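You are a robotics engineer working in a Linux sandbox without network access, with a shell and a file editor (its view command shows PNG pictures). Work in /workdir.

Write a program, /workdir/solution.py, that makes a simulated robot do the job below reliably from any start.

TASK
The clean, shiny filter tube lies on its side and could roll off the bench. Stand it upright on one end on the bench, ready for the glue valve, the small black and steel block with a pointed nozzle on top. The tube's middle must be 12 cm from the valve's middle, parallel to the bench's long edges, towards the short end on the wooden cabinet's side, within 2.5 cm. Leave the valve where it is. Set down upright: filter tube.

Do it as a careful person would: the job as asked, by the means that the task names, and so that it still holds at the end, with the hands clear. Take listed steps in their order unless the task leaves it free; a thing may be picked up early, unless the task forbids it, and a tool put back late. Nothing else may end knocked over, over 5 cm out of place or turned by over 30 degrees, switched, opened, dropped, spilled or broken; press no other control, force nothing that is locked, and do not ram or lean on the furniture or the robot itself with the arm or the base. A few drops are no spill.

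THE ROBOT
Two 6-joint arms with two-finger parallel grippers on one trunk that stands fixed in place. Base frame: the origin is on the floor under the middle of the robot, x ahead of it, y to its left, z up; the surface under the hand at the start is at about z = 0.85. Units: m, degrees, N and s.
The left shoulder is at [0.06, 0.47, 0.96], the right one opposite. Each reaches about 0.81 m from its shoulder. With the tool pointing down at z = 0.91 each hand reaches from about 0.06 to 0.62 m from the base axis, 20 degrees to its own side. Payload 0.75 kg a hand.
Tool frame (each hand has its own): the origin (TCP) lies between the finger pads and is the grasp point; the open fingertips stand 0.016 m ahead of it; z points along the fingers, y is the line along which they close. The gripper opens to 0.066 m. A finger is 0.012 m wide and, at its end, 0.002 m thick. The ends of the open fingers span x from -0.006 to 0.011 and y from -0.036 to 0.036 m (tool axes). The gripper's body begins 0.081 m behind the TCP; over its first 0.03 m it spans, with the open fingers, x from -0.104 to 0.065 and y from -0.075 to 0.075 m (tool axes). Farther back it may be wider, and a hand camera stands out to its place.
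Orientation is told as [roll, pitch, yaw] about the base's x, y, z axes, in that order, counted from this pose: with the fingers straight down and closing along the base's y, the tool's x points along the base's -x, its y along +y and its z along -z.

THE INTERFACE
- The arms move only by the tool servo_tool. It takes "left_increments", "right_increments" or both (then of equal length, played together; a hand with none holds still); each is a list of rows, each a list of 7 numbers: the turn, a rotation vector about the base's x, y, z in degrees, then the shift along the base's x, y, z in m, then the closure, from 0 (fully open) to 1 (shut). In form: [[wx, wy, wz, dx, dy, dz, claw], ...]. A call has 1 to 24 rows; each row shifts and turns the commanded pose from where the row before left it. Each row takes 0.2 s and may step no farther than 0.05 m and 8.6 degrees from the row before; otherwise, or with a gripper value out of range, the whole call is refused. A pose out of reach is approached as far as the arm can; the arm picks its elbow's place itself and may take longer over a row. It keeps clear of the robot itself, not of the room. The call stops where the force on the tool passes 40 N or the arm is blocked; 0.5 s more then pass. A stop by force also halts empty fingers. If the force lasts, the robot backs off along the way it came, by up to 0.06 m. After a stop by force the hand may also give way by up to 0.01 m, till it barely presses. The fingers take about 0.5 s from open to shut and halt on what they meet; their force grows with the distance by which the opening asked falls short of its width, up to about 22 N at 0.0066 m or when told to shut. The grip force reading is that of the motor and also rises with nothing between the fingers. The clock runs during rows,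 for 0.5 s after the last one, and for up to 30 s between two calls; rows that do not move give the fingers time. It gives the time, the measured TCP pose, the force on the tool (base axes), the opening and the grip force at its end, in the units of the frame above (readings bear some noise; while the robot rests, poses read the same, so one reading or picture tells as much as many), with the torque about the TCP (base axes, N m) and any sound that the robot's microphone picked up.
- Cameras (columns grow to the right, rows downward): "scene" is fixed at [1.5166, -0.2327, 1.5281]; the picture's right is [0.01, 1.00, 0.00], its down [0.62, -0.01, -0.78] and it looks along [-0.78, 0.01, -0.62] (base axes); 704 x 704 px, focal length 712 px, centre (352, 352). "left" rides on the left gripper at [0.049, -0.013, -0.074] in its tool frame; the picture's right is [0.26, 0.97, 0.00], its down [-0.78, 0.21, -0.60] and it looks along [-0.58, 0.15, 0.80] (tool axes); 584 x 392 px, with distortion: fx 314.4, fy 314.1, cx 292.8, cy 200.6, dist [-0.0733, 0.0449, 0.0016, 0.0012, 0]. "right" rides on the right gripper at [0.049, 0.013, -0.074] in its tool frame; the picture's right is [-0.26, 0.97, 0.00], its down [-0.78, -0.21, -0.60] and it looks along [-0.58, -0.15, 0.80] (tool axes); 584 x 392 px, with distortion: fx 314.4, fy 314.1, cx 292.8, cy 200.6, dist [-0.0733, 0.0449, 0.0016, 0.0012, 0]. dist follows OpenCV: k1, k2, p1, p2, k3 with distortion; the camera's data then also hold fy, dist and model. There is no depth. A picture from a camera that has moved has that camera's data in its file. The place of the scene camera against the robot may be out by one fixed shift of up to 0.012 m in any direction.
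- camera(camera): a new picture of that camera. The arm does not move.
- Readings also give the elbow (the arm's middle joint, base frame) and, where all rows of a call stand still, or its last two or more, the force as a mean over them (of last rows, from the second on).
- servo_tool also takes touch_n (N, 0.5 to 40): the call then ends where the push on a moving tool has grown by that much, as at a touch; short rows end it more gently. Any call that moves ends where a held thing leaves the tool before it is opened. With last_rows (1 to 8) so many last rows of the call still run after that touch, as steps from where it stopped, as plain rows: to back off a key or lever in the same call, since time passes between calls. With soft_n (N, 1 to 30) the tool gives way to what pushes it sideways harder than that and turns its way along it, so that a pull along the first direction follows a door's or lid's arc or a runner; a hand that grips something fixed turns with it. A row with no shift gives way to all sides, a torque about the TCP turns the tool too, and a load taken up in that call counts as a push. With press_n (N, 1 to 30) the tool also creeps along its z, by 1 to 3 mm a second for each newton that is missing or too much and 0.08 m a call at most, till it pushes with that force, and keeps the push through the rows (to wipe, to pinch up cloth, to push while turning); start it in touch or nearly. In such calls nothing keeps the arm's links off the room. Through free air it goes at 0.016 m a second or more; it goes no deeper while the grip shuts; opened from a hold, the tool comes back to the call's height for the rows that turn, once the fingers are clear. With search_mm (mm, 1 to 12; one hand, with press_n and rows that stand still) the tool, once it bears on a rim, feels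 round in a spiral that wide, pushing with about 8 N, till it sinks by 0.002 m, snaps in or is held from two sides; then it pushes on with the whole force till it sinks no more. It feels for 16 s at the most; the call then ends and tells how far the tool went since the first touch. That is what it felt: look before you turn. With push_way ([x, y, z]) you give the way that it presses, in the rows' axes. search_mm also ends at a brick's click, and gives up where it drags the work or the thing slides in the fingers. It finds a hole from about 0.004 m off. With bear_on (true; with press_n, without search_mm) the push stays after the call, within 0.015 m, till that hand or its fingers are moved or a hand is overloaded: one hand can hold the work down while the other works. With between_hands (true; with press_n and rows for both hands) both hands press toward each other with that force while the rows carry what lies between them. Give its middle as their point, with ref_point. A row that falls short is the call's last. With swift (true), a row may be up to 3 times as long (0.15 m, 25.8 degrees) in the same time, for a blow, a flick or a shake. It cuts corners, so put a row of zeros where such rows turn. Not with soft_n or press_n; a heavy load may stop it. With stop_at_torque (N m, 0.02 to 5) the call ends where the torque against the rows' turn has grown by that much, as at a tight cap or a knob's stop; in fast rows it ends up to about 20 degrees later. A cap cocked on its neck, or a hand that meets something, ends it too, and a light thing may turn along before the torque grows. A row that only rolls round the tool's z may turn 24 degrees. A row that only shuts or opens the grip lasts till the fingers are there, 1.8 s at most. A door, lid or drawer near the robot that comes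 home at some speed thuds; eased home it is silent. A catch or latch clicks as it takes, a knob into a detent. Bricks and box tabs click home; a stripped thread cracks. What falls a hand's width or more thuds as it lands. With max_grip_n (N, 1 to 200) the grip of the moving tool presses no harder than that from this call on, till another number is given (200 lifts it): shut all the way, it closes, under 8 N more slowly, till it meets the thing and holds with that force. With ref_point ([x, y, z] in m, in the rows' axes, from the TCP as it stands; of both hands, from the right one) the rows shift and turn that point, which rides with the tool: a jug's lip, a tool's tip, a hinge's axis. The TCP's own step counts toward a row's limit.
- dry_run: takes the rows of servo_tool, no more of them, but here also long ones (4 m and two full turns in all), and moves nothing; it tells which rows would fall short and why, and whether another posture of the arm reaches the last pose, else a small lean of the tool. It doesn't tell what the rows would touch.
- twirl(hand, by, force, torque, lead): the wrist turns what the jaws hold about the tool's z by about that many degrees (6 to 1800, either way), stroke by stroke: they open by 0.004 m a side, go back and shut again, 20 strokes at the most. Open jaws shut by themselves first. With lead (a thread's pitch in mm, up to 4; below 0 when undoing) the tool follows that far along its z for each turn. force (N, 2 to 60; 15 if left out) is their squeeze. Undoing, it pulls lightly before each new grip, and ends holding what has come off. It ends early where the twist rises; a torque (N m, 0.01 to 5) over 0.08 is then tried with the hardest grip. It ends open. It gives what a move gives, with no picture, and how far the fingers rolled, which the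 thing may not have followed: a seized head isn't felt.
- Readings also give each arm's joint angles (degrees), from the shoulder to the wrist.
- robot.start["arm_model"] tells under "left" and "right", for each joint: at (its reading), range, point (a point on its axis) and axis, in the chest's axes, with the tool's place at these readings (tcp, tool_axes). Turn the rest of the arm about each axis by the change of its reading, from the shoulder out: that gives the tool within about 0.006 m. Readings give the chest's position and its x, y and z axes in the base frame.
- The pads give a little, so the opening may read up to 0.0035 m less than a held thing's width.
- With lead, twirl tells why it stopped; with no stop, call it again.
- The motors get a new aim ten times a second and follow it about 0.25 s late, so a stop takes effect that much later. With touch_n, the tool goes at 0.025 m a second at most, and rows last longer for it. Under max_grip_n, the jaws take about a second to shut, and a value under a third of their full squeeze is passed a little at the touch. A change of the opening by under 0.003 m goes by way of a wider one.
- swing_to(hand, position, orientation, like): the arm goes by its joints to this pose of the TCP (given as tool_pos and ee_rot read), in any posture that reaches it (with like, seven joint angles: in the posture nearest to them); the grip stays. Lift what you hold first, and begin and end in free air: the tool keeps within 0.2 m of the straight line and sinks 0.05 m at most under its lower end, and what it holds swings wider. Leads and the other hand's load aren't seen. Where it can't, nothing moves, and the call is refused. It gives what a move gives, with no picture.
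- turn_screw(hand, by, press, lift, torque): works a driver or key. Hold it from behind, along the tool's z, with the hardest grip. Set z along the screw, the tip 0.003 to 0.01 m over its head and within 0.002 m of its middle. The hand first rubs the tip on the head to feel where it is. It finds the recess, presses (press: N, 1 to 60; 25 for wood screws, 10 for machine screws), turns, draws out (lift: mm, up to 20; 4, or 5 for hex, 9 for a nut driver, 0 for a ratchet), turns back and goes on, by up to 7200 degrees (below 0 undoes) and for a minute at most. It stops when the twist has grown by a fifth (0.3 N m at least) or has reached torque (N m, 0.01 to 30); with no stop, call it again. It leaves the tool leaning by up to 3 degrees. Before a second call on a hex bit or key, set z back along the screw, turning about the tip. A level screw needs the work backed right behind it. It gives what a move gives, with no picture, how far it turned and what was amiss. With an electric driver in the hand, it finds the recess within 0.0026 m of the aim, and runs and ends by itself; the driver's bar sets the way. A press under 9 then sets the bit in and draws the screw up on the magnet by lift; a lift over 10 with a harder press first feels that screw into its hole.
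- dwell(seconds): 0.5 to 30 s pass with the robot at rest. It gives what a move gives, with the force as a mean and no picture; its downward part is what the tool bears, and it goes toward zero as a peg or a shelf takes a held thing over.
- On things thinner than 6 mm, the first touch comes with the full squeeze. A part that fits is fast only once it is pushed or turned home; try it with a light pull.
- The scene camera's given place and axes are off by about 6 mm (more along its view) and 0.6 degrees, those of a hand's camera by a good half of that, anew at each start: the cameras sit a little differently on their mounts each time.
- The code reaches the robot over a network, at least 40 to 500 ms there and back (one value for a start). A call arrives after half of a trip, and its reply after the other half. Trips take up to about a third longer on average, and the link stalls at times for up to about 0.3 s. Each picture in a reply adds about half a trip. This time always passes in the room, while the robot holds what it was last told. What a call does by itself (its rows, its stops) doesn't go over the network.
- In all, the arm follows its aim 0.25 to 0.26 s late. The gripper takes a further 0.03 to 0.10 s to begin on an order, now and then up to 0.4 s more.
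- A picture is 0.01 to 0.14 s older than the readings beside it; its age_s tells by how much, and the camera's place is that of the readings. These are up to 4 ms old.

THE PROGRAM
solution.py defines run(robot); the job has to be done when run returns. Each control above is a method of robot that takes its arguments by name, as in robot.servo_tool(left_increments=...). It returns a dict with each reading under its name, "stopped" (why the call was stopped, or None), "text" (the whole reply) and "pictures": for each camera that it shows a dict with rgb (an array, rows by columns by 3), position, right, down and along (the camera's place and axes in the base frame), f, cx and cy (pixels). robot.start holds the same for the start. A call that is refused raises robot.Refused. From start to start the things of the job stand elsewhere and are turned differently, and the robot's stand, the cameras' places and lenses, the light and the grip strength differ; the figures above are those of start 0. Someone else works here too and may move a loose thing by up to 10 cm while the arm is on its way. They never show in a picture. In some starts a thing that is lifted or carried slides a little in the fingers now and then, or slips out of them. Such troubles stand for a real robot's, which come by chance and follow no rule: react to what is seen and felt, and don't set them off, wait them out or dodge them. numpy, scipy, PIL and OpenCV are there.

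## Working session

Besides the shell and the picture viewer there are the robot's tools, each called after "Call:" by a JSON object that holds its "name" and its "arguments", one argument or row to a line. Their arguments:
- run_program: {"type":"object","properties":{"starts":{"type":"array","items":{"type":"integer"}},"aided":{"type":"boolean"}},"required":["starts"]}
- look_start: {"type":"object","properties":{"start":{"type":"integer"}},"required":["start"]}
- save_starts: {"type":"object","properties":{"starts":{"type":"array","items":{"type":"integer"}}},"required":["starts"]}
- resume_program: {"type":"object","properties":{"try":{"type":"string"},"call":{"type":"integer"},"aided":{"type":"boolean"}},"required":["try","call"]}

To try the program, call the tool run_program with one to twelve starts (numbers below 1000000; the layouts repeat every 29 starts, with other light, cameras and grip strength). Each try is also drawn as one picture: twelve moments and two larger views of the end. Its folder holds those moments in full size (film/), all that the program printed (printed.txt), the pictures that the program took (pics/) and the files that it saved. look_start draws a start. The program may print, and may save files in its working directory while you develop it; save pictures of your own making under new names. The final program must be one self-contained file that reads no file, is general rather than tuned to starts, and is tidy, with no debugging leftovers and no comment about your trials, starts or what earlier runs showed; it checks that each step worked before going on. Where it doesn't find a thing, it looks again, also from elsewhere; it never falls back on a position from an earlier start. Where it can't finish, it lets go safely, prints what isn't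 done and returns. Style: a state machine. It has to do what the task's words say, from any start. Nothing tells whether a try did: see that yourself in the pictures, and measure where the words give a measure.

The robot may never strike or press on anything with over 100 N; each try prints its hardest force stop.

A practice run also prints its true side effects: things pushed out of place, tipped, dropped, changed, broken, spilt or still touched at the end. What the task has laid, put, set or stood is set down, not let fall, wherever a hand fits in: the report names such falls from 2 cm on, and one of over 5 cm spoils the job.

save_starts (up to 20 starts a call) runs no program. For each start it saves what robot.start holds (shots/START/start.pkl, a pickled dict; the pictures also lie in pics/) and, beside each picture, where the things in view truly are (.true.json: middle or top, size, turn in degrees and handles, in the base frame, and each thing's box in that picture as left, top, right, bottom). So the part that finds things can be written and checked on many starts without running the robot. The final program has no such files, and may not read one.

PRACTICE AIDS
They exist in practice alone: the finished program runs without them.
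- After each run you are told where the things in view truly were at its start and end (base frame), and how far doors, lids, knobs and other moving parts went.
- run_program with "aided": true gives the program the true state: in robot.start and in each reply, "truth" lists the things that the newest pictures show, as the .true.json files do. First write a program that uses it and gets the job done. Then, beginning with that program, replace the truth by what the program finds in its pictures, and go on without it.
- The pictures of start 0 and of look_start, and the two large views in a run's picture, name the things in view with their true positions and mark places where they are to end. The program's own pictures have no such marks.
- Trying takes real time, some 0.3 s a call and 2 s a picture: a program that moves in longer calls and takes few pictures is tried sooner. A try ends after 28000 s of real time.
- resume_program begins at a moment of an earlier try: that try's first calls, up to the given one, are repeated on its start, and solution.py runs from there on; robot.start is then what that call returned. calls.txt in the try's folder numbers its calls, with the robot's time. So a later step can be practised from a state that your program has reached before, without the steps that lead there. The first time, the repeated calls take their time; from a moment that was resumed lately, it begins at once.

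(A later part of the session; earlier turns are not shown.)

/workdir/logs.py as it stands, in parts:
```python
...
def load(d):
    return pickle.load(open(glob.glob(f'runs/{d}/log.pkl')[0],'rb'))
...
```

```bash
cd /workdir; ls; cat src/00_head.py; cat src/10_see.py
```

```text
e1.py
e2.py
exp_common.py
kin.py
logs.py
m2.py
mont.py
pics
runs
shots
solution.py
src
start0
t1.py
t2.py
t3.py
t4.py
t5.py
t6.py
t7.py
t8.py
tab.py
v
viz.py
"""Stand the clean filter tube upright beside the glue valve.

The tube is gripped at a slant, so that about half a turn of the wrist brings it upright.
A hand camera guides the grip; the scene camera checks place and lean before the fingers open.
Where one arm cannot reach both tube and goal, the tube is first laid where an arm can.
"""
import itertools
from collections import namedtuple

import cv2
import numpy as np
from scipy.spatial.transform import Rotation

BENCH_Z = 0.85
WORK_AREA = ((0.28, 0.76), (-0.45, 0.45))
TUBE_LENGTH, TUBE_RADIUS, BORE_RADIUS = 0.114, 0.0145, 0.0105
VALVE_BASE_HEIGHT, VALVE_BASE_RADIUS, VALVE_HEIGHT = 0.032, 0.021, 0.102
CABINET_HEIGHT = 0.37
GOAL_DISTANCE = 0.12

UP = np.array([0.0, 0.0, 1.0])
TOOL_DOWN = np.diag([-1.0, 1.0, -1.0])
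TOOL_AHEAD = np.array([[0.0, 0.0, 1.0], [0.0, 1.0, 0.0], [-1.0, 0.0, 0.0]])

Pose = namedtuple("Pose", "point axes")
Tube = namedtuple("Tube", "middle axis")


# ---------------------------------------------------------------- geometry

def norm(v):
    return np.linalg.norm(v, axis=-1)


def unit(v):
    return v / np.maximum(norm(v), 1e-9)[..., None]


def flat(v):
    return v * np.array([1.0, 1.0, 0.0])


def heading(degrees):
    a = np.radians(degrees)
    return np.stack([np.cos(a), np.sin(a), np.zeros_like(a)], -1)


def bearing(v):
    return np.degrees(np.arctan2(v[1], v[0]))


def angle_between_lines(a, b):
    return np.degrees(np.arccos(np.clip(np.abs(np.sum(a * b, -1)), 0.0, 1.0)))


def turn(axis, degrees):
    c, s = np.cos(np.radians(degrees)), np.sin(np.radians(degrees))
    return np.array({"x": [[1, 0, 0], [0, c, -s], [0, s, c]],
                     "y": [[c, 0, s], [0, 1, 0], [-s, 0, c]],
                     "z": [[c, -s, 0], [s, c, 0], [0, 0, 1]]}[axis])


def rest_height(axis):
    """Height of the tube's middle when its lowest point is on the bench."""
    rise = np.minimum(np.abs(axis[..., 2]), 1.0)
    return BENCH_Z + rise * TUBE_LENGTH / 2 + np.sqrt(1 - rise ** 2) * TUBE_RADIUS


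def resting(place, axis):
    return Tube(flat(place) + UP * rest_height(axis)[..., None], axis)


def is_standing(tube):
    return abs(tube.axis[2]) > 0.7


# ---------------------------------------------------------------- seeing

def blur(image, sigma):
    return cv2.GaussianBlur(image, (0, 0), sigma)


class View:
    """A picture as maps of brightness, redness and speckle, with the camera's geometry."""

    def __init__(self, picture):
        self.position = np.array(picture["position"], float)
        self.axes = np.array([picture[k] for k in ("right", "down", "along")], float)
        self.focal = np.array([picture["f"], picture.get("fy", picture["f"])])
        self.centre = np.array([picture["cx"], picture["cy"]])
        self.dist = picture.get("dist", np.zeros(5))
        rgb = picture["rgb"].astype(np.float32)
        self.size = np.array(rgb.shape[1::-1])

        pixels, inside = self.project(bench_grid(0.02))
        u, v = pixels[inside].astype(int).T if inside.sum() > 20 else np.indices(self.size)[:, ::8, ::8].reshape(2, -1)
        grey = rgb.mean(2)
        lit = grey[v, u] > 0.5 * np.percentile(grey[v, u], 80)
        u, v = u[lit], v[lit]
        light = np.log(blur(grey, 0.6) / np.median(grey[v, u]) + 0.05)
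        red = blur(np.log(rgb[..., 0] + 6) - np.log(rgb[..., 1] + 6), 0.7)
        red -= np.median(red[v, u])
        self.grey = np.uint8(grey)
        self.wood = cv2.morphologyEx(np.uint8((red > 0.13) & (light > -0.7)), cv2.MORPH_OPEN, np.ones((9, 9)))
        red = np.clip(red, -0.1, 0.14) * np.clip((light + 1.2) / 0.4, 0, 1)
        speckle = self._speckle(np.log(np.exp(light) + 0.5))
        speckle = np.clip(np.log(speckle / np.median(speckle[v, u]) + 1e-3), 0.0, 2.2)
        self.maps = np.dstack([light, red, speckle]).astype(np.float32)

    @staticmethod
    def _speckle(image):
        """Contrast in the direction that has least of it: high on holes, low on streaks and edges."""
        gy, gx = np.gradient(image)
        xx, xy, yy = (blur(a, 1.4) for a in (gx * gx, gx * gy, gy * gy))
        return np.sqrt(np.maximum((xx + yy) / 2 - np.hypot((xx - yy) / 2, xy), 1e-10))

    def hide(self, mask):
        """Count these pixels as covered, as the robot's black parts are."""
        self.maps[mask > 0] = (-2.0, 0.0, 0.0)

    def hide_valve(self, valve):
        shape = Cylinders(valve[None] + UP * 0.04, UP[None], 0.08, VALVE_BASE_RADIUS, self.position)
        pixels, seen = self.project(shape.outline(2, 8)[0])
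        if seen.any():
            self.hide(cv2.fillConvexPoly(np.zeros_like(self.wood), np.int32(pixels), 1))

    def to_bench(self, pixels):
        """Where the rays through pixels of an undistorted picture meet the bench's plane."""
        rays = np.append((pixels - self.centre) / self.focal, np.ones((len(pixels), 1)), 1) @ self.axes
        return self.position + rays * (BENCH_Z - self.position[2]) / np.minimum(rays[:, 2:], -1e-3)

    def project(self, points):
        """Pixels of points, and whether they fall in the picture."""
        local = (points - self.position) @ self.axes.T
        xy = local[..., :2] / np.maximum(local[..., 2:], 1e-3)
        r2 = np.minimum(np.sum(xy * xy, -1, keepdims=True), 2.0)
        pixels = xy * (1 + self.dist[0] * r2 + self.dist[1] * r2 * r2) * self.focal + self.centre
        return pixels, self.contains(pixels) & (local[..., 2] > 0.01)

    def contains(self, pixels):
        return np.all((pixels >= 2) & (pixels < self.size - 2), -1)

    def sample(self, pixels):
        """Brightness, redness and speckle at an array of pixels."""
        grid = np.clip(pixels, -9, 9999).astype(np.float32).reshape(len(pixels), -1, 2)
        values = cv2.remap(self.maps, grid, None, cv2.INTER_LINEAR, borderMode=cv2.BORDER_REPLICATE)
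        return np.moveaxis(values.reshape(pixels.shape[:-1] + (3,)), -1, 0)

    def across(self, outline, reach):
        """The maps just inside and just outside closed outlines, and which points are in the picture."""
        pixels, seen = self.project(outline)
        along = unit(np.roll(pixels, -1, 1) - np.roll(pixels, 1, 1))
        outward = np.stack([along[..., 1], -along[..., 0]], -1)
        outward *= np.sign(np.sum(outward * (pixels - pixels.mean(1, keepdims=True)), (1, 2)))[:, None, None]
        width = np.maximum(reach * self.focal[0] / norm(outline - self.position), 2.0)[..., None]
        inner, outer = (sum(self.sample(pixels + side * k * width * outward) for k in (0.35, 1.0)) / 2
                        for side in (-1, 1))
        return inner, outer, seen


def bench_grid(step, area=WORK_AREA):
    x, y = np.meshgrid(*(np.arange(low, high, step) for low, high in area))
    return np.stack([x.ravel(), y.ravel(), np.full(x.size, BENCH_Z)], -1)


class Cylinders:
    """A batch of equal cylinders as seen from an eye."""

    def __init__(self, middle, axis, length, radius, eye):
        height = np.sum((eye - middle) * axis, -1, keepdims=True)
        aside = eye - middle - height * axis
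        self.middle, self.radius, self.half = middle, radius, length / 2
        self.axis = axis * np.where(height < 0, -1, 1)
        self.facing = (np.abs(height[:, 0]) - self.half) / norm(eye - middle - self.half * self.axis)
        self.front = unit(aside)
        self.side = np.cross(self.axis, self.front)
        self.tangent = np.arccos(np.minimum(radius / np.maximum(norm(aside), 1e-6), 0.9))[:, None]

    def points(self, along, angle, radius):
        """Points `along` half lengths towards the eye's end and `angle` round from the eye's side."""
        along, angle = np.broadcast_arrays(np.atleast_2d(along), np.atleast_2d(angle))
        return (self.middle[:, None] + (along * self.half)[..., None] * self.axis[:, None]
                + radius * (np.cos(angle)[..., None] * self.front[:, None]
                            + np.sin(angle)[..., None] * self.side[:, None]))

    def outline(self, per_side, per_end):
        """The silhouette: one side, the near end, the other side, the far end."""
        line, arc = np.linspace(-0.9, 0.9, per_side), (np.arange(per_end) + 0.5) / per_end
        t = self.tangent
        near = np.where(self.facing[:, None] > 0, t + arc * 2 * (np.pi - t), t - arc * 2 * t)
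        parts = ((line, t), (1.0, near), (-line, -t), (-1.0, arc * 2 * t - t))
        return np.concatenate([self.points(along, angle, self.radius) for along, angle in parts], 1)


def tube_score(view, middle, axis, reach):
    """How well tubes at these poses explain the picture, from about 0 to 1."""
    shape = Cylinders(middle, axis, TUBE_LENGTH, TUBE_RADIUS, view.position)
    inner, outer, seen = view.across(shape.outline(10, 6), reach * TUBE_RADIUS)
    edge = 0.55 * np.tanh((inner[1] - outer[1]) / 0.05) + 0.45 * np.tanh(inner[2] - outer[2])
    edge = np.where(seen & (outer[0] > -1.2), edge, 0.15).mean(1)

    pixels, seen = view.project(shape.points(np.tile(np.linspace(-0.8, 0.7, 7), 2),
                                             np.repeat([-0.4, 0.4], 7) * shape.tangent, TUBE_RADIUS))
    light, _, speckle = view.sample(pixels)
    skin = np.where(seen & (light > -1.0), np.tanh(speckle - 0.6), 0.0).mean(1)

    rim = shape.points(1.0, np.linspace(0, 2 * np.pi, 16, endpoint=False), BORE_RADIUS)
    inner, outer, seen = view.across(rim, min(reach ** 1.7, 0.3) * TUBE_RADIUS)
    bore = np.where(seen, np.tanh((outer[0] - inner[0]) / 1.2), 0.0).mean(1)
    return 0.7 * edge + 0.3 * skin + 0.5 * np.clip(shape.facing * 1.5, 0, 1) * (bore - 0.3)


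def valve_score(view, place, axis, reach):
    """How well valves at these places explain the picture: a lone black block under a lighter one."""
    shape = Cylinders(flat(place) + UP * (BENCH_Z + VALVE_BASE_HEIGHT / 2), axis,
                      VALVE_BASE_HEIGHT, VALVE_BASE_RADIUS, view.position)
    inner, outer, seen = view.across(shape.outline(5, 8), reach * VALVE_BASE_RADIUS * 0.7)
    edge = np.where(seen, np.tanh(outer[0] - inner[0]), 0.0)
    edge = np.delete(edge, np.s_[5:13], 1).mean(1)

    def darkness(points):
        pixels, seen = view.project(points)
        return np.where(seen, np.clip(-view.sample(pixels)[0] / 0.6 - 0.9, 0, 1), 0.3)

    base = darkness(shape.points(np.repeat([-0.5, 0.4], 4), np.tile([-0.9, -0.5, 0.5, 0.9], 2), 0.017)).mean(1)
    top = darkness(shape.points(np.array([3.5, 4.5, 5.5]), 0.0, 0.0)).mean(1)
    beside = darkness(shape.points(0.0, np.linspace(-2.3, 2.3, 24), 0.06))
    beside = np.sort(beside, 1)[:, -4:].mean(1)
    pixels, _ = view.project(shape.points(np.array([2.8, 3.2, 3.6]), 0.0, 0.0))
    glint = np.tanh(view.sample(pixels)[2]).mean(1)
    return 0.5 * edge + 0.55 * base + 0.25 * glint - 0.3 * top - 0.25 * beside - 0.2


def refine(score, place, axis, spread, wobble, rounds=12):
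    """Climb from the best of some seeds by random trials that narrow round by round.

    A place is x, y and the height of the thing's lowest point; `spread` and `wobble` say
    how far place and axis are varied in each direction.
    """
    random = np.random.default_rng(0)
    for stage in range(rounds):
        reach = max(0.75 * 0.82 ** stage, 0.2)
        values = np.concatenate([score(place[i:i + 3000], axis[i:i + 3000], reach)
                                 for i in range(0, len(place), 3000)])
        best = np.argsort(-values)[:max(40 - 6 * stage, 8)]
        if stage == rounds - 1:
            return place[best[0]], axis[best[0]], float(values[best[0]])
        parents = np.concatenate([best, random.choice(best, 500)])
        scale = 0.75 ** stage * (np.arange(len(parents)) >= len(best))[:, None]
        place = place[parents] + random.normal(size=(len(parents), 3)) * scale * spread
        axis = unit(axis[parents] + random.normal(size=(len(parents), 3)) * scale * wobble)


def busy_places(view, height, channel, sign, count):
    """The places of the work area where a map of the picture is highest."""
    places = bench_grid(0.007)
    pixels, seen = view.project(places + UP * height)
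    u, v = pixels[seen].astype(int).T
    values = blur(sign * view.maps[..., channel], 3.0)[v, u]
    return places[seen][np.argsort(-values)[:count]]


def find_tube(view):
    """Search the work area for the tube, lying or standing. Gives the tube and its score."""
    def score(place, axis, reach):
        return tube_score(view, resting(place, axis).middle, axis, reach)

    found = []
    for axes, wobble in ((heading(np.arange(0, 180, 15.0)), (0.1, 0.1, 0)), (UP[None], 0)):
        places = busy_places(view, rest_height(axes[0]) - BENCH_Z, 2, 1, 1200)
        if len(places):
            place, axis, value = refine(score, np.repeat(places, len(axes), 0),
                                        np.tile(axes, (len(places), 1)), (0.004, 0.004, 0), wobble)
            found.append((resting(place, axis), value))
    return max(found, key=lambda f: f[1], default=(None, 0.0))


def find_valve(view):
    """Search the work area for the valve. Gives its place on the bench and its score."""
    places = bench_grid(0.007)
    places = places[view.project(places)[1]]
    if not len(places):
        return None, 0.0
    place, _, value = refine(lambda *trial: valve_score(view, *trial), places,
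                             np.tile(UP, (len(places), 1)), (0.004, 0.004, 0), 0, rounds=9)
    return place, value


def around(point, radius, step):
    """Places on the bench within a radius of a point."""
    places = bench_grid(step, [(c - radius, c + radius) for c in point[:2]])
    return places[norm(flat(places - point)) <= radius]


def fit_near_hand(view, guess, radius):
    """Fit a resting tube near a guess in a hand camera, whose own height and lean are uncertain."""
    def middle(place, axis):
        return resting(place, axis).middle + UP * (place[..., 2:] - BENCH_Z)

    def score(place, axis, reach):
        lean = angle_between_lines(axis, UP) - (0 if is_standing(guess) else 90)
        doubt = 0.03 * ((place[:, 2] - BENCH_Z) / 0.025) ** 2 + 0.03 * (lean / 7) ** 2
        return tube_score(view, middle(place, axis), axis, reach) - doubt

    axes = UP[None] if is_standing(guess) else heading(bearing(guess.axis) + np.arange(-75, 76, 15.0))
    places = around(guess.middle, radius, 0.008)
    places = np.concatenate([places + UP * rise for rise in (-0.012, 0, 0.012)])
    place, axis, value = refine(score, np.repeat(places, len(axes), 0), np.tile(axes, (len(places), 1)),
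                                0.005, 0.08, rounds=16)
    return Tube(middle(place, axis), axis), value


def fit_on_foot(view, foot):
    """Fit a tube that stands, perhaps leaning, near a place. Gives the tube and its score."""
    def score(place, axis, reach):
        doubt = 0.02 * (angle_between_lines(axis, UP) / 20) ** 2
        return tube_score(view, resting(place, axis).middle, axis, reach) - doubt

    axes = unit(np.array([[x, y, 1.0] for x in (-0.25, 0, 0.25) for y in (-0.25, 0, 0.25)]))
    places = around(foot, 0.07, 0.007)
    place, axis, value = refine(score, np.repeat(places, len(axes), 0), np.tile(axes, (len(places), 1)),
                                (0.004, 0.004, 0), (0.1, 0.1, 0), rounds=14)
    return resting(place, axis), value


def find_cabinet(view):
    """The wooden cabinet's footprint: the places over which a whole upright line looks like wood."""
    places = bench_grid(0.01, ((0.4, 1.3), (-1.0, 1.0)))
    pixels, seen = view.project(places[:, None] + UP * np.linspace(0.01, CABINET_HEIGHT - 0.01, 8)[:, None])
    wood = cv2.morphologyEx(view.wood, cv2.MORPH_CLOSE, np.ones((15, 15)))
    count, labels, stats, _ = cv2.connectedComponentsWithStats(wood)
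    if count < 2:
        return None
    rows, columns = np.nonzero(labels == 1 + np.argmax(stats[1:, cv2.CC_STAT_AREA]))
    wood = cv2.fillConvexPoly(np.zeros_like(wood), cv2.convexHull(np.int32(np.c_[columns, rows])), 1)
    u, v = np.moveaxis(np.where(seen[..., None], pixels, 0).astype(int), -1, 0)
    footprint = places[np.all((wood[v, u] > 0) | ~seen, 1) & seen[:, -1] & (seen.sum(1) >= 4)]
    return footprint if len(footprint) > 20 else None


def find_long_edge(view):
    """The direction of the bench's long edges, which run across the robot's front.

    The bench's edges and those of the furniture on it are all along or square to it.
    """
    lines = cv2.createLineSegmentDetector().detect(view.grey)[0].reshape(-1, 2, 2)
    lines = lines[norm(lines[:, 1] - lines[:, 0]) > 40]
    weights = norm(lines[:, 1] - lines[:, 0]) ** 2
    spans = view.to_bench(lines[:, 1]) - view.to_bench(lines[:, 0])
    trials = np.arange(-30, 30, 0.2)
    misses = (bearing(spans.T) - trials[:, None] + 45) % 90 - 45
    return heading(90 + trials[np.argmax(np.exp(-(misses / 1.5) ** 2) @ weights)])
```

```bash
cd /workdir; cat kin.py; cat exp_common.py; cat e2.py; cat logs.py; cat viz.py; cat mont.py; ls runs
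```

```text
import numpy as np
from scipy.spatial.transform import Rotation
UP=np.array([0,0,1.])
TOOL_DOWN=np.diag([-1.,1,-1])
TOOL_AHEAD=np.array([[0,0,1.],[0,1,0],[-1,0,0]])
def unit(v): return np.asarray(v,float)/np.linalg.norm(v)
def rot(axis,deg):
    c,s=np.cos(np.radians(deg)),np.sin(np.radians(deg))
    return np.array({'x':[[1,0,0],[0,c,-s],[0,s,c]],'y':[[c,0,s],[0,1,0],[-s,0,c]],'z':[[c,-s,0],[s,c,0],[0,0,1]]}[axis])
def heading(d): return np.array([np.cos(np.radians(d)),np.sin(np.radians(d)),0])
class Arm:
    def __init__(s,name,start):
        m=start['arm_model'][name];P=np.array(m['point']);s.name=name
        s.shoulder=P[1]+start['chest position'];s.side=np.sign(m['axis'][0][2])
        s.l1=np.linalg.norm(P[3]-P[1]);s.l2=np.linalg.norm(P[5]-P[3]);s.l3=np.linalg.norm(m['tcp']-P[5])
        u=P[3]-P[1];s.crank=np.degrees(np.arctan2(np.hypot(*u[:2]),u[2]))-m['at'][1]
        s.lim=np.delete(np.array(m['range']),2,0)
    def fk(s,q):
        A=rot('z',s.side*q[0]);e=s.shoulder+A@rot('y',q[1]+s.crank)[:,2]*s.l1
        B=A@rot('y',q[1]+q[2]-90);w=e+B[:,0]*s.l2
        R=B@rot('x',s.side*q[3])@rot('y',q[4])@rot('x',s.side*q[5])@TOOL_AHEAD
        return w+R[:,2]*s.l3,R
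    def ik(s,p,R):
        w=p-R[:,2]*s.l3-s.shoulder;d=np.linalg.norm(w)
        if d>s.l1+s.l2-1e-3 or d<0.15: return None,d
        h=np.degrees(np.arctan2(w[1],w[0]));el=np.degrees(np.arcsin(w[2]/d))
        a=np.degrees(np.arccos((s.l1**2+d*d-s.l2**2)/(2*s.l1*d)));b=np.degrees(np.arccos((s.l2**2+d*d-s.l1**2)/(2*s.l2*d)))
        q1=90-el-a-s.crank;fp=b-el
        M=(rot('z',h)@rot('y',fp)).T@R@TOOL_AHEAD.T
        q4=np.degrees(np.arctan2(M[1,0],-M[2,0]));q5=np.degrees(np.arccos(np.clip(M[0,0],-1,1)));q6=np.degrees(np.arctan2(M[0,1],M[0,2]))
        return np.array([s.side*h,q1,fp+90-q1,s.side*q4,q5,s.side*q6]),d
def pose(r,h): return np.array(r[h+'_tool_pos']),Rotation.from_euler('xyz',r[h+'_ee_rot'],degrees=True).as_matrix()@TOOL_DOWN
def tool(yaw,pitch,flip):
    R=rot('z',yaw)@rot('y',pitch)@TOOL_AHEAD
    return R@rot('z',180) if flip else R
import pickle
np.set_printoptions(precision=4,suppress=True,linewidth=200)
class X:
    def __init__(s,robot):
        s.robot=robot;s.r=robot.start;s.A={h:Arm(h,s.r) for h in('left','right')};s.claw={'left':0,'right':0}
        s.cmd={h:pose(s.r,h) for h in s.A};s.log=[('start',s.r)];s.T={};s.note(s.r)
    def note(s,r):
        t=r.get('truth',[])
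        if isinstance(t,dict): t=t.get('things',[])
        for k in t: s.T[k['name']]=k
    def rep(s,h,tag):
        p,R=pose(s.r,h);c,C=s.cmd[h];t=s.T.get('filter screen',{})
        print(tag,'t',s.r['t'],'p',p,'err',(p-c)*1000,Rotation.from_matrix(R@C.T).as_rotvec(degrees=True).round(1),'F',s.r[h+'_wrist_force'],'w',s.r[h+'_gripper_width'],s.r[h+'_finger_force'],s.r['stopped'],list(s.r.get('pictures',{})),'|',t.get('centre'),t.get('yaw'),t.get('tilt'))
    def play(s,h,path,tag='',**kw):
        p,R=s.cmd[h];rows=[]
        for a,B in path:
            rows.append([*Rotation.from_matrix(B@R.T).as_rotvec(degrees=True),*(a-p),s.claw[h]]);p,R=a,B
        for i in range(0,len(rows),24):
            s.r=s.robot.servo_tool(**{h+'_increments':[[float(x) for x in r] for r in rows[i:i+24]]},**kw);s.note(s.r)
        s.cmd[h]=(p,R);s.log.append((tag,s.r));s.rep(h,tag)
    def line(s,h,p,R=None,step=0.03,tag='',**kw):
        a,A=s.cmd[h];R=A if R is None else R
        w=Rotation.from_matrix(R@A.T).as_rotvec()
        n=int(max(1,np.ceil(np.linalg.norm(p-a)/step),np.ceil(np.degrees(np.linalg.norm(w))/7)))
        s.play(h,[(a+(p-a)*k/n,Rotation.from_rotvec(w*k/n).as_matrix()@A) for k in range(1,n+1)],tag,**kw)
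    def joint(s,h,p,R,tag=''):
        A=s.A[h];q0=A.ik(*s.cmd[h])[0];q1=A.ik(p,R)[0]
        for n in range(1,100):
            P=[A.fk(q0+(q1-q0)*k/n) for k in range(n+1)]
            if all(np.linalg.norm(a[0]-b[0])<0.035 and Rotation.from_matrix(a[1]@b[1].T).magnitude()<0.14 for a,b in zip(P,P[1:])): break
        s.play(h,P[1:],tag)
    def grip(s,h,c,n=1,tag='grip',**kw):
        s.claw[h]=c;s.play(h,[s.cmd[h]]*n,tag,**kw)
    def cam(s,c,tag):
        r=s.robot.camera(camera=c);s.note(r);s.log.append((tag,r))
    def save(s): pickle.dump(s.log,open('log.pkl','wb'))
def run(robot):
    x=X(robot);h='left';A=x.A[h]
    T=lambda n:np.array(x.T[n]['centre'])
    def steps(n,tag):
        out=[]
        import io,contextlib
        for i in range(n):
            with contextlib.redirect_stdout(io.StringIO()): x.line(h,x.cmd[h][0]-UP*0.004,tag=tag)
            t=x.T['filter screen']
            out.append('%.1f/%.1f/%.0f/%.0f/%d'%(x.r[h+'_tool_pos'][2]*1000-850,(x.r[h+'_tool_pos'][2]-x.cmd[h][0][2])*1000,x.r[h+'_wrist_force'][2],t['centre'][2]*1000-850,t['tilt']))
            if x.r[h+'_wrist_force'][2]>16: break
        print(tag,' '.join(out))
    try:
        c=T('filter screen')
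        x.line('right',np.array([.25,-.3,1.08]),tag='park')
        R=tool(0,45,0);tcp=c+[-0.022,0,0.008]
        x.joint(h,tcp-R[:,2]*0.07+UP*0.02,R,'hover')
        x.cam('left','hover');x.cam('scene','hover')
        c=T('filter screen');a=x.T['filter screen']['yaw']+90;a=(a+90)%180-90
        R=tool(a,45,0);tcp=c-heading(a)*0.022+UP*0.008
        x.line(h,tcp+UP*0.035-heading(a)*0.02,R,tag='near');x.cam('left','near')
        x.line(h,tcp+UP*0.010,tag='down')
        steps(10,'TOUCH')
        x.line(h,x.cmd[h][0]+UP*0.015,tag='back')
        x.grip(h,1);x.cam('left','grip')
        x.line(h,tcp+UP*0.11,tag='lift')
        g=T('glue valve')+[0,.12,0]
        if np.linalg.norm((g-A.shoulder)[:2])>0.71: g=np.array([0.47,0,0.85])
        hd=np.degrees(np.arctan2(*(g-A.shoulder)[1::-1]))
        R=tool(hd+15,45,1)
        x.joint(h,tcp+UP*0.11,R,'turn')
        t=np.array([g[0],g[1],0.85+0.057+0.014])-heading(hd+15)*0.008
        x.line(h,t+UP*0.05,tag='over')
        x.cam('scene','over');x.cam('left','over')
        x.line(h,t+UP*0.02,tag='low')
        steps(14,'SET')
        x.cam('scene','set')
        x.grip(h,0.5,tag='loosen')
        x.grip(h,0,tag='open');x.cam('left','open')
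        x.line(h,x.cmd[h][0]-R[:,2]*0.09+UP*0.02,tag='away')
        x.cam('scene','end');x.cam('left','end');x.rep(h,'end');print('goal',g)
    finally: x.save()
import pickle,glob
def load(d):
    return pickle.load(open(glob.glob(f'runs/{d}/log.pkl')[0],'rb'))
def things(r):
    t=r.get('truth',[])
    if isinstance(t,dict): t=t['things']
    return {k['name']:k for k in t}
import cv2,numpy as np
def proj(p,P):
    R=np.array([p['right'],p['down'],p['along']]);q=(np.atleast_2d(P)-p['position'])@R.T
    K=np.array([[p['f'],0,p['cx']],[0,p.get('fy',p['f']),p['cy']],[0,0,1]])
    return cv2.projectPoints(q,np.zeros(3),np.zeros(3),K,np.array(p.get('dist',np.zeros(5)),float))[0][:,0]
import glob,time,json,pickle,cv2,numpy as np
from mont import mont
from logs import *
exec(''.join(open(f).read() for f in sorted(glob.glob('src/*.py'))))
np.set_printoptions(precision=3,suppress=True,linewidth=200)
def draw(view,rgb,tube=None,valve=None,k=1):
    im=cv2.resize(rgb[...,::-1],None,fx=k,fy=k,interpolation=cv2.INTER_CUBIC)
    def pl(P,c):
        for u,v in view.project(P[0])[0]:
            if abs(u)<1e4 and abs(v)<1e4: cv2.circle(im,(int((u+.5)*k),int((v+.5)*k)),1,c,-1)
    if tube is not None:
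        s=Cylinders(tube.middle[None],tube.axis[None],TUBE_LENGTH,TUBE_RADIUS,view.position)
        pl(s.outline(14,14),(0,0,255));pl(s.points(1.0,np.linspace(0,6.28,20),BORE_RADIUS),(0,255,0))
    if valve is not None:
        s=Cylinders(flat(valve)[None]+UP*(BENCH_Z+VALVE_BASE_HEIGHT/2),UP[None],VALVE_BASE_HEIGHT,VALVE_BASE_RADIUS,view.position)
        pl(s.outline(5,10),(0,255,255));pl(s.points(np.array([5.3]),0.,0.),(255,0,255))
    return im
def crop(im,c,w,h):
    im=cv2.copyMakeBorder(im,h,h,w,w,0);u,v=np.clip(c,0,[im.shape[1]-2*w,im.shape[0]-2*h]).astype(int)+[w,h]
    return im[v-h//2:v+h//2,u-w//2:u+w//2].copy()
import pickle,cv2,numpy as np,sys
def mont(ims,cols):
    while len(ims)%cols: ims.append(np.zeros_like(ims[0]))
    return np.vstack([np.hstack(ims[i:i+cols]) for i in range(0,len(ims),cols)])
if __name__=='__main__':
  for k in range(0,40,12):
    ims=[]
    for i in range(k,min(k+12,40)):
        s=pickle.load(open(f'shots/{i}/start.pkl','rb'))
        im=cv2.resize(s['pictures']['scene']['rgb'][...,::-1],(500,500),interpolation=cv2.INTER_AREA)
        cv2.putText(im,str(i),(5,25),0,1,(0,0,255),2); ims.append(im)
    cv2.imwrite(f'v/scene{k}.png',mont(ims,4))
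003_start1
004_start0
004_start15
004_start27
004_start3
004_start4
004_start8
```

```bash
cd /workdir; cat runs/004_start0/printed.txt | cut -c1-330; ls runs/004_start0; python -c "
import pickle
s=pickle.load(open('shots/0/start.pkl','rb'))
print({k:(v if k not in('pictures','text','arm_model') else '...') for k,v in s.items()})
print(s['arm_model']['left'])
print({k:list(v) for k,v in s['pictures'].items()})
"; nproc
```

```text
park t 2.2 p [ 0.2516 -0.2938  1.0854] err [1.6 6.2 5.4] [ 0.3 -0.2 -0. ] F [9.4, 10.2, 6.1] w 0.0661 0.1 None [] | [0.443, 0.07, 0.864] -90.0 90
hover t 4.4 p [0.3725 0.0736 0.9482] err [0.9975 3.6    6.7025] [-0.4 -0.3 -0.2] F [0.8, -1.3, 6.4] w 0.0662 0.0 None [] | [0.443, 0.07, 0.864] -90.0 90
near t 5.7 p [0.3972 0.0745 0.9105] err [-3.8  4.5  3.5] [ 0.2 -0.2 -0.6] F [-7.1, 11.6, 1.9] w 0.0662 0.1 None [] | [0.443, 0.07, 0.864] -90.0 90
down t 6.9 p [0.4169 0.0738 0.8847] err [-4.1  3.8  2.7] [ 0.3 -0.2 -0.6] F [-7.8, 12.0, 2.9] w 0.0662 0.1 None [] | [0.443, 0.07, 0.864] -90.0 90
TOUCH 31.5/3.5/5/14/90 30.1/6.1/4/14/90 27.5/7.5/6/14/90 22.0/6.0/6/14/90 18.5/6.5/5/14/90 14.2/6.2/5/14/90 13.3/9.3/9/14/90 13.2/13.2/15/14/90 13.2/17.2/16/14/90
back t 15.0 p [0.4201 0.0692 0.8631] err [-0.9 -0.8  2.1] [-0.5 -0.9 -0.5] F [2.3, 2.0, 1.5] w 0.0659 0.1 None [] | [0.444, 0.067, 0.864] -88.0 90
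grip t 16.2 p [0.4175 0.0673 0.8632] err [-3.5 -2.7  2.2] [-0.3 -0.6 -1.1] F [1.8, -7.8, 4.2] w 0.0277 22.2 None [] | [0.443, 0.043, 0.865] -94.0 90
lift t 18.0 p [0.4198 0.0693 0.959 ] err [ -1.2  -0.7 -23. ] [ 1.9  1.1 -0.7] F [1.1, -1.5, -9.1] w 0.0277 22.0 None [] | [0.45, 0.049, 0.964] -93.0 90
turn t 24.4 p [0.42   0.0698 0.9672] err [ -1.   -0.2 -14.8] [3.  2.2 1.3] F [9.2, -15.8, -2.1] w 0.0277 22.1 None [] | [0.411, 0.053, 0.934] 63.0 2
over t 26.0 p [ 0.5432 -0.0054  0.972 ] err [-1.827   1.6786  1.    ] [1.7 1.2 0.8] F [-16.1, 17.6, -3.4] w 0.0277 22.1 None [] | [0.537, -0.021, 0.94] 64.0 4
low t 27.4 p [ 0.5452 -0.0068  0.9451] err [0.173  0.2786 4.1   ] [1.4 1.  0.9] F [1.9, -1.6, 5.7] w 0.0277 22.1 None [] | [0.538, -0.023, 0.913] 64.0 4
SET 89.8/2.8/5/58/4 89.7/6.7/7/58/3 89.3/10.3/9/58/2 89.0/14.0/10/57/2 88.6/17.6/13/57/2 88.5/21.5/14/57/2 87.7/24.7/15/57/2 86.4/27.4/15/57/2 84.6/29.6/15/57/2 81.9/30.9/17/57/2
loosen t 37.0 p [ 0.5453 -0.0062  0.9027] err [0.273  0.8786 1.7   ] [1.2 0.9 1. ] F [1.5, -1.7, 3.3] w 0.0327 0.0 None [] | [0.54, -0.025, 0.907] 66.0 0
open t 38.0 p [ 0.5449 -0.006   0.9016] err [-0.127   1.0786  0.6   ] [1.5 1.  0.9] F [-1.7, 4.1, 3.3] w 0.0657 0.0 None [] | [0.54, -0.025, 0.907] 66.0 0
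away t 39.5 p [0.4927 0.0244 0.9631] err [  3.1426   0.2837 -21.5396] [3.  2.1 0.8] F [13.8, -15.7, -2.3] w 0.0657 0.1 None [] | [0.54, -0.025, 0.907] 66.0 0
end t 39.5 p [0.4927 0.0244 0.9631] err [  3.1426   0.2837 -21.5396] [3.  2.1 0.8] F [13.8, -15.7, -2.3] w 0.0657 0.1 None [] | [0.54, -0.025, 0.907] 66.0 0
goal [ 0.552 -0.011  0.886]
calls.txt
film
film.png
log.pkl
pics
printed.txt
solution.py
{'stopped': None, 'text': '...', 't': 0.0, 'left_tool_pos': [0.3308, 0.1275, 1.0356], 'left_ee_rot': [0.5, 0.4, -0.1], 'left_wrist_force': [-0.4, 0.1, 0.5], 'left_wrist_torque': [0.02, 0.02, 0.01], 'left_gripper_width': 0.0662, 'left_finger_force': 0.0, 'left_joint angles': [51.7, 15.8, 0.0, 73.7, 0.0, 91.2, 51.6], 'left_elbow': [0.1465, 0.3598, 1.2313], 'right_tool_pos': [0.3402, -0.0984, 1.0345], 'right_ee_rot': [-0.7, 0.4, 0.0], 'right_wrist_force': [0.3, 1.1, 0.0], 'right_wrist_torque': [-0.01, -0.05, -0.01], 'right_gripper_width': 0.0661, 'right_finger_force': 0.0, 'right_joint angles': [53.0, 22.2, 0.0, 64.1, -0.1, 94.5, 52.9], 'right_elbow': [0.1609, -0.3366, 1.2138], 'chest position': [-0.0001, 0.0001, 0.96], 'chest axes': [[1.0, -0.0002, 0.0], [0.0002, 1.0, 0.0], [0.0, 0.0, 1.0]], 'pictures': '...', 'arm_model': '...'}
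{'at': [51.69, 15.77, 0.0, 73.72, -0.02, 91.17, 51.57], 'range': [[-175.0, 175.0], [-104.0, 70.0], [0.0, 0.0], [2.0, 178.0], [-175.0, 175.0], [-105.0, 126.0], [-175.0, 175.0]], 'point': [[0.06, 0.47, -0.048], [0.06, 0.47, 0.0], [0.06, 0.47, 0.0], [0.1461, 0.3611, 0.2725], [0.27, 0.2041, 0.2743], [0.332, 0.1257, 0.2752], [0.3313, 0.1266, 0.1705]], 'axis': [[0.0, 0.0, -1.0], [0.7846, 0.6199, 0.0], [0.0, 0.0, 0.0], [0.7846, 0.6199, 0.0], [-0.6199, 0.7846, -0.0089], [0.7846, 0.6199, 0.0003], [0.0069, -0.0092, 0.9999]], 'slides': [False, False, False, False, False, False, False], 'tcp': [0.3307, 0.1275, 0.0755], 'tool_axes': [[-1.0, 0.0012, 0.0061], [0.0013, 1.0, 0.0092], [-0.0061, 0.0092, -0.9999]]}
{'scene': ['position', 'right', 'down', 'along', 'f', 'cx', 'cy', 'age_s', 'rgb'], 'right': ['position', 'right', 'down', 'along', 'f', 'cx', 'cy', 'fy', 'dist', 'model', 'age_s', 'rgb'], 'left': ['position', 'right', 'down', 'along', 'f', 'cx', 'cy', 'fy', 'dist', 'model', 'age_s', 'rgb']}
2
```

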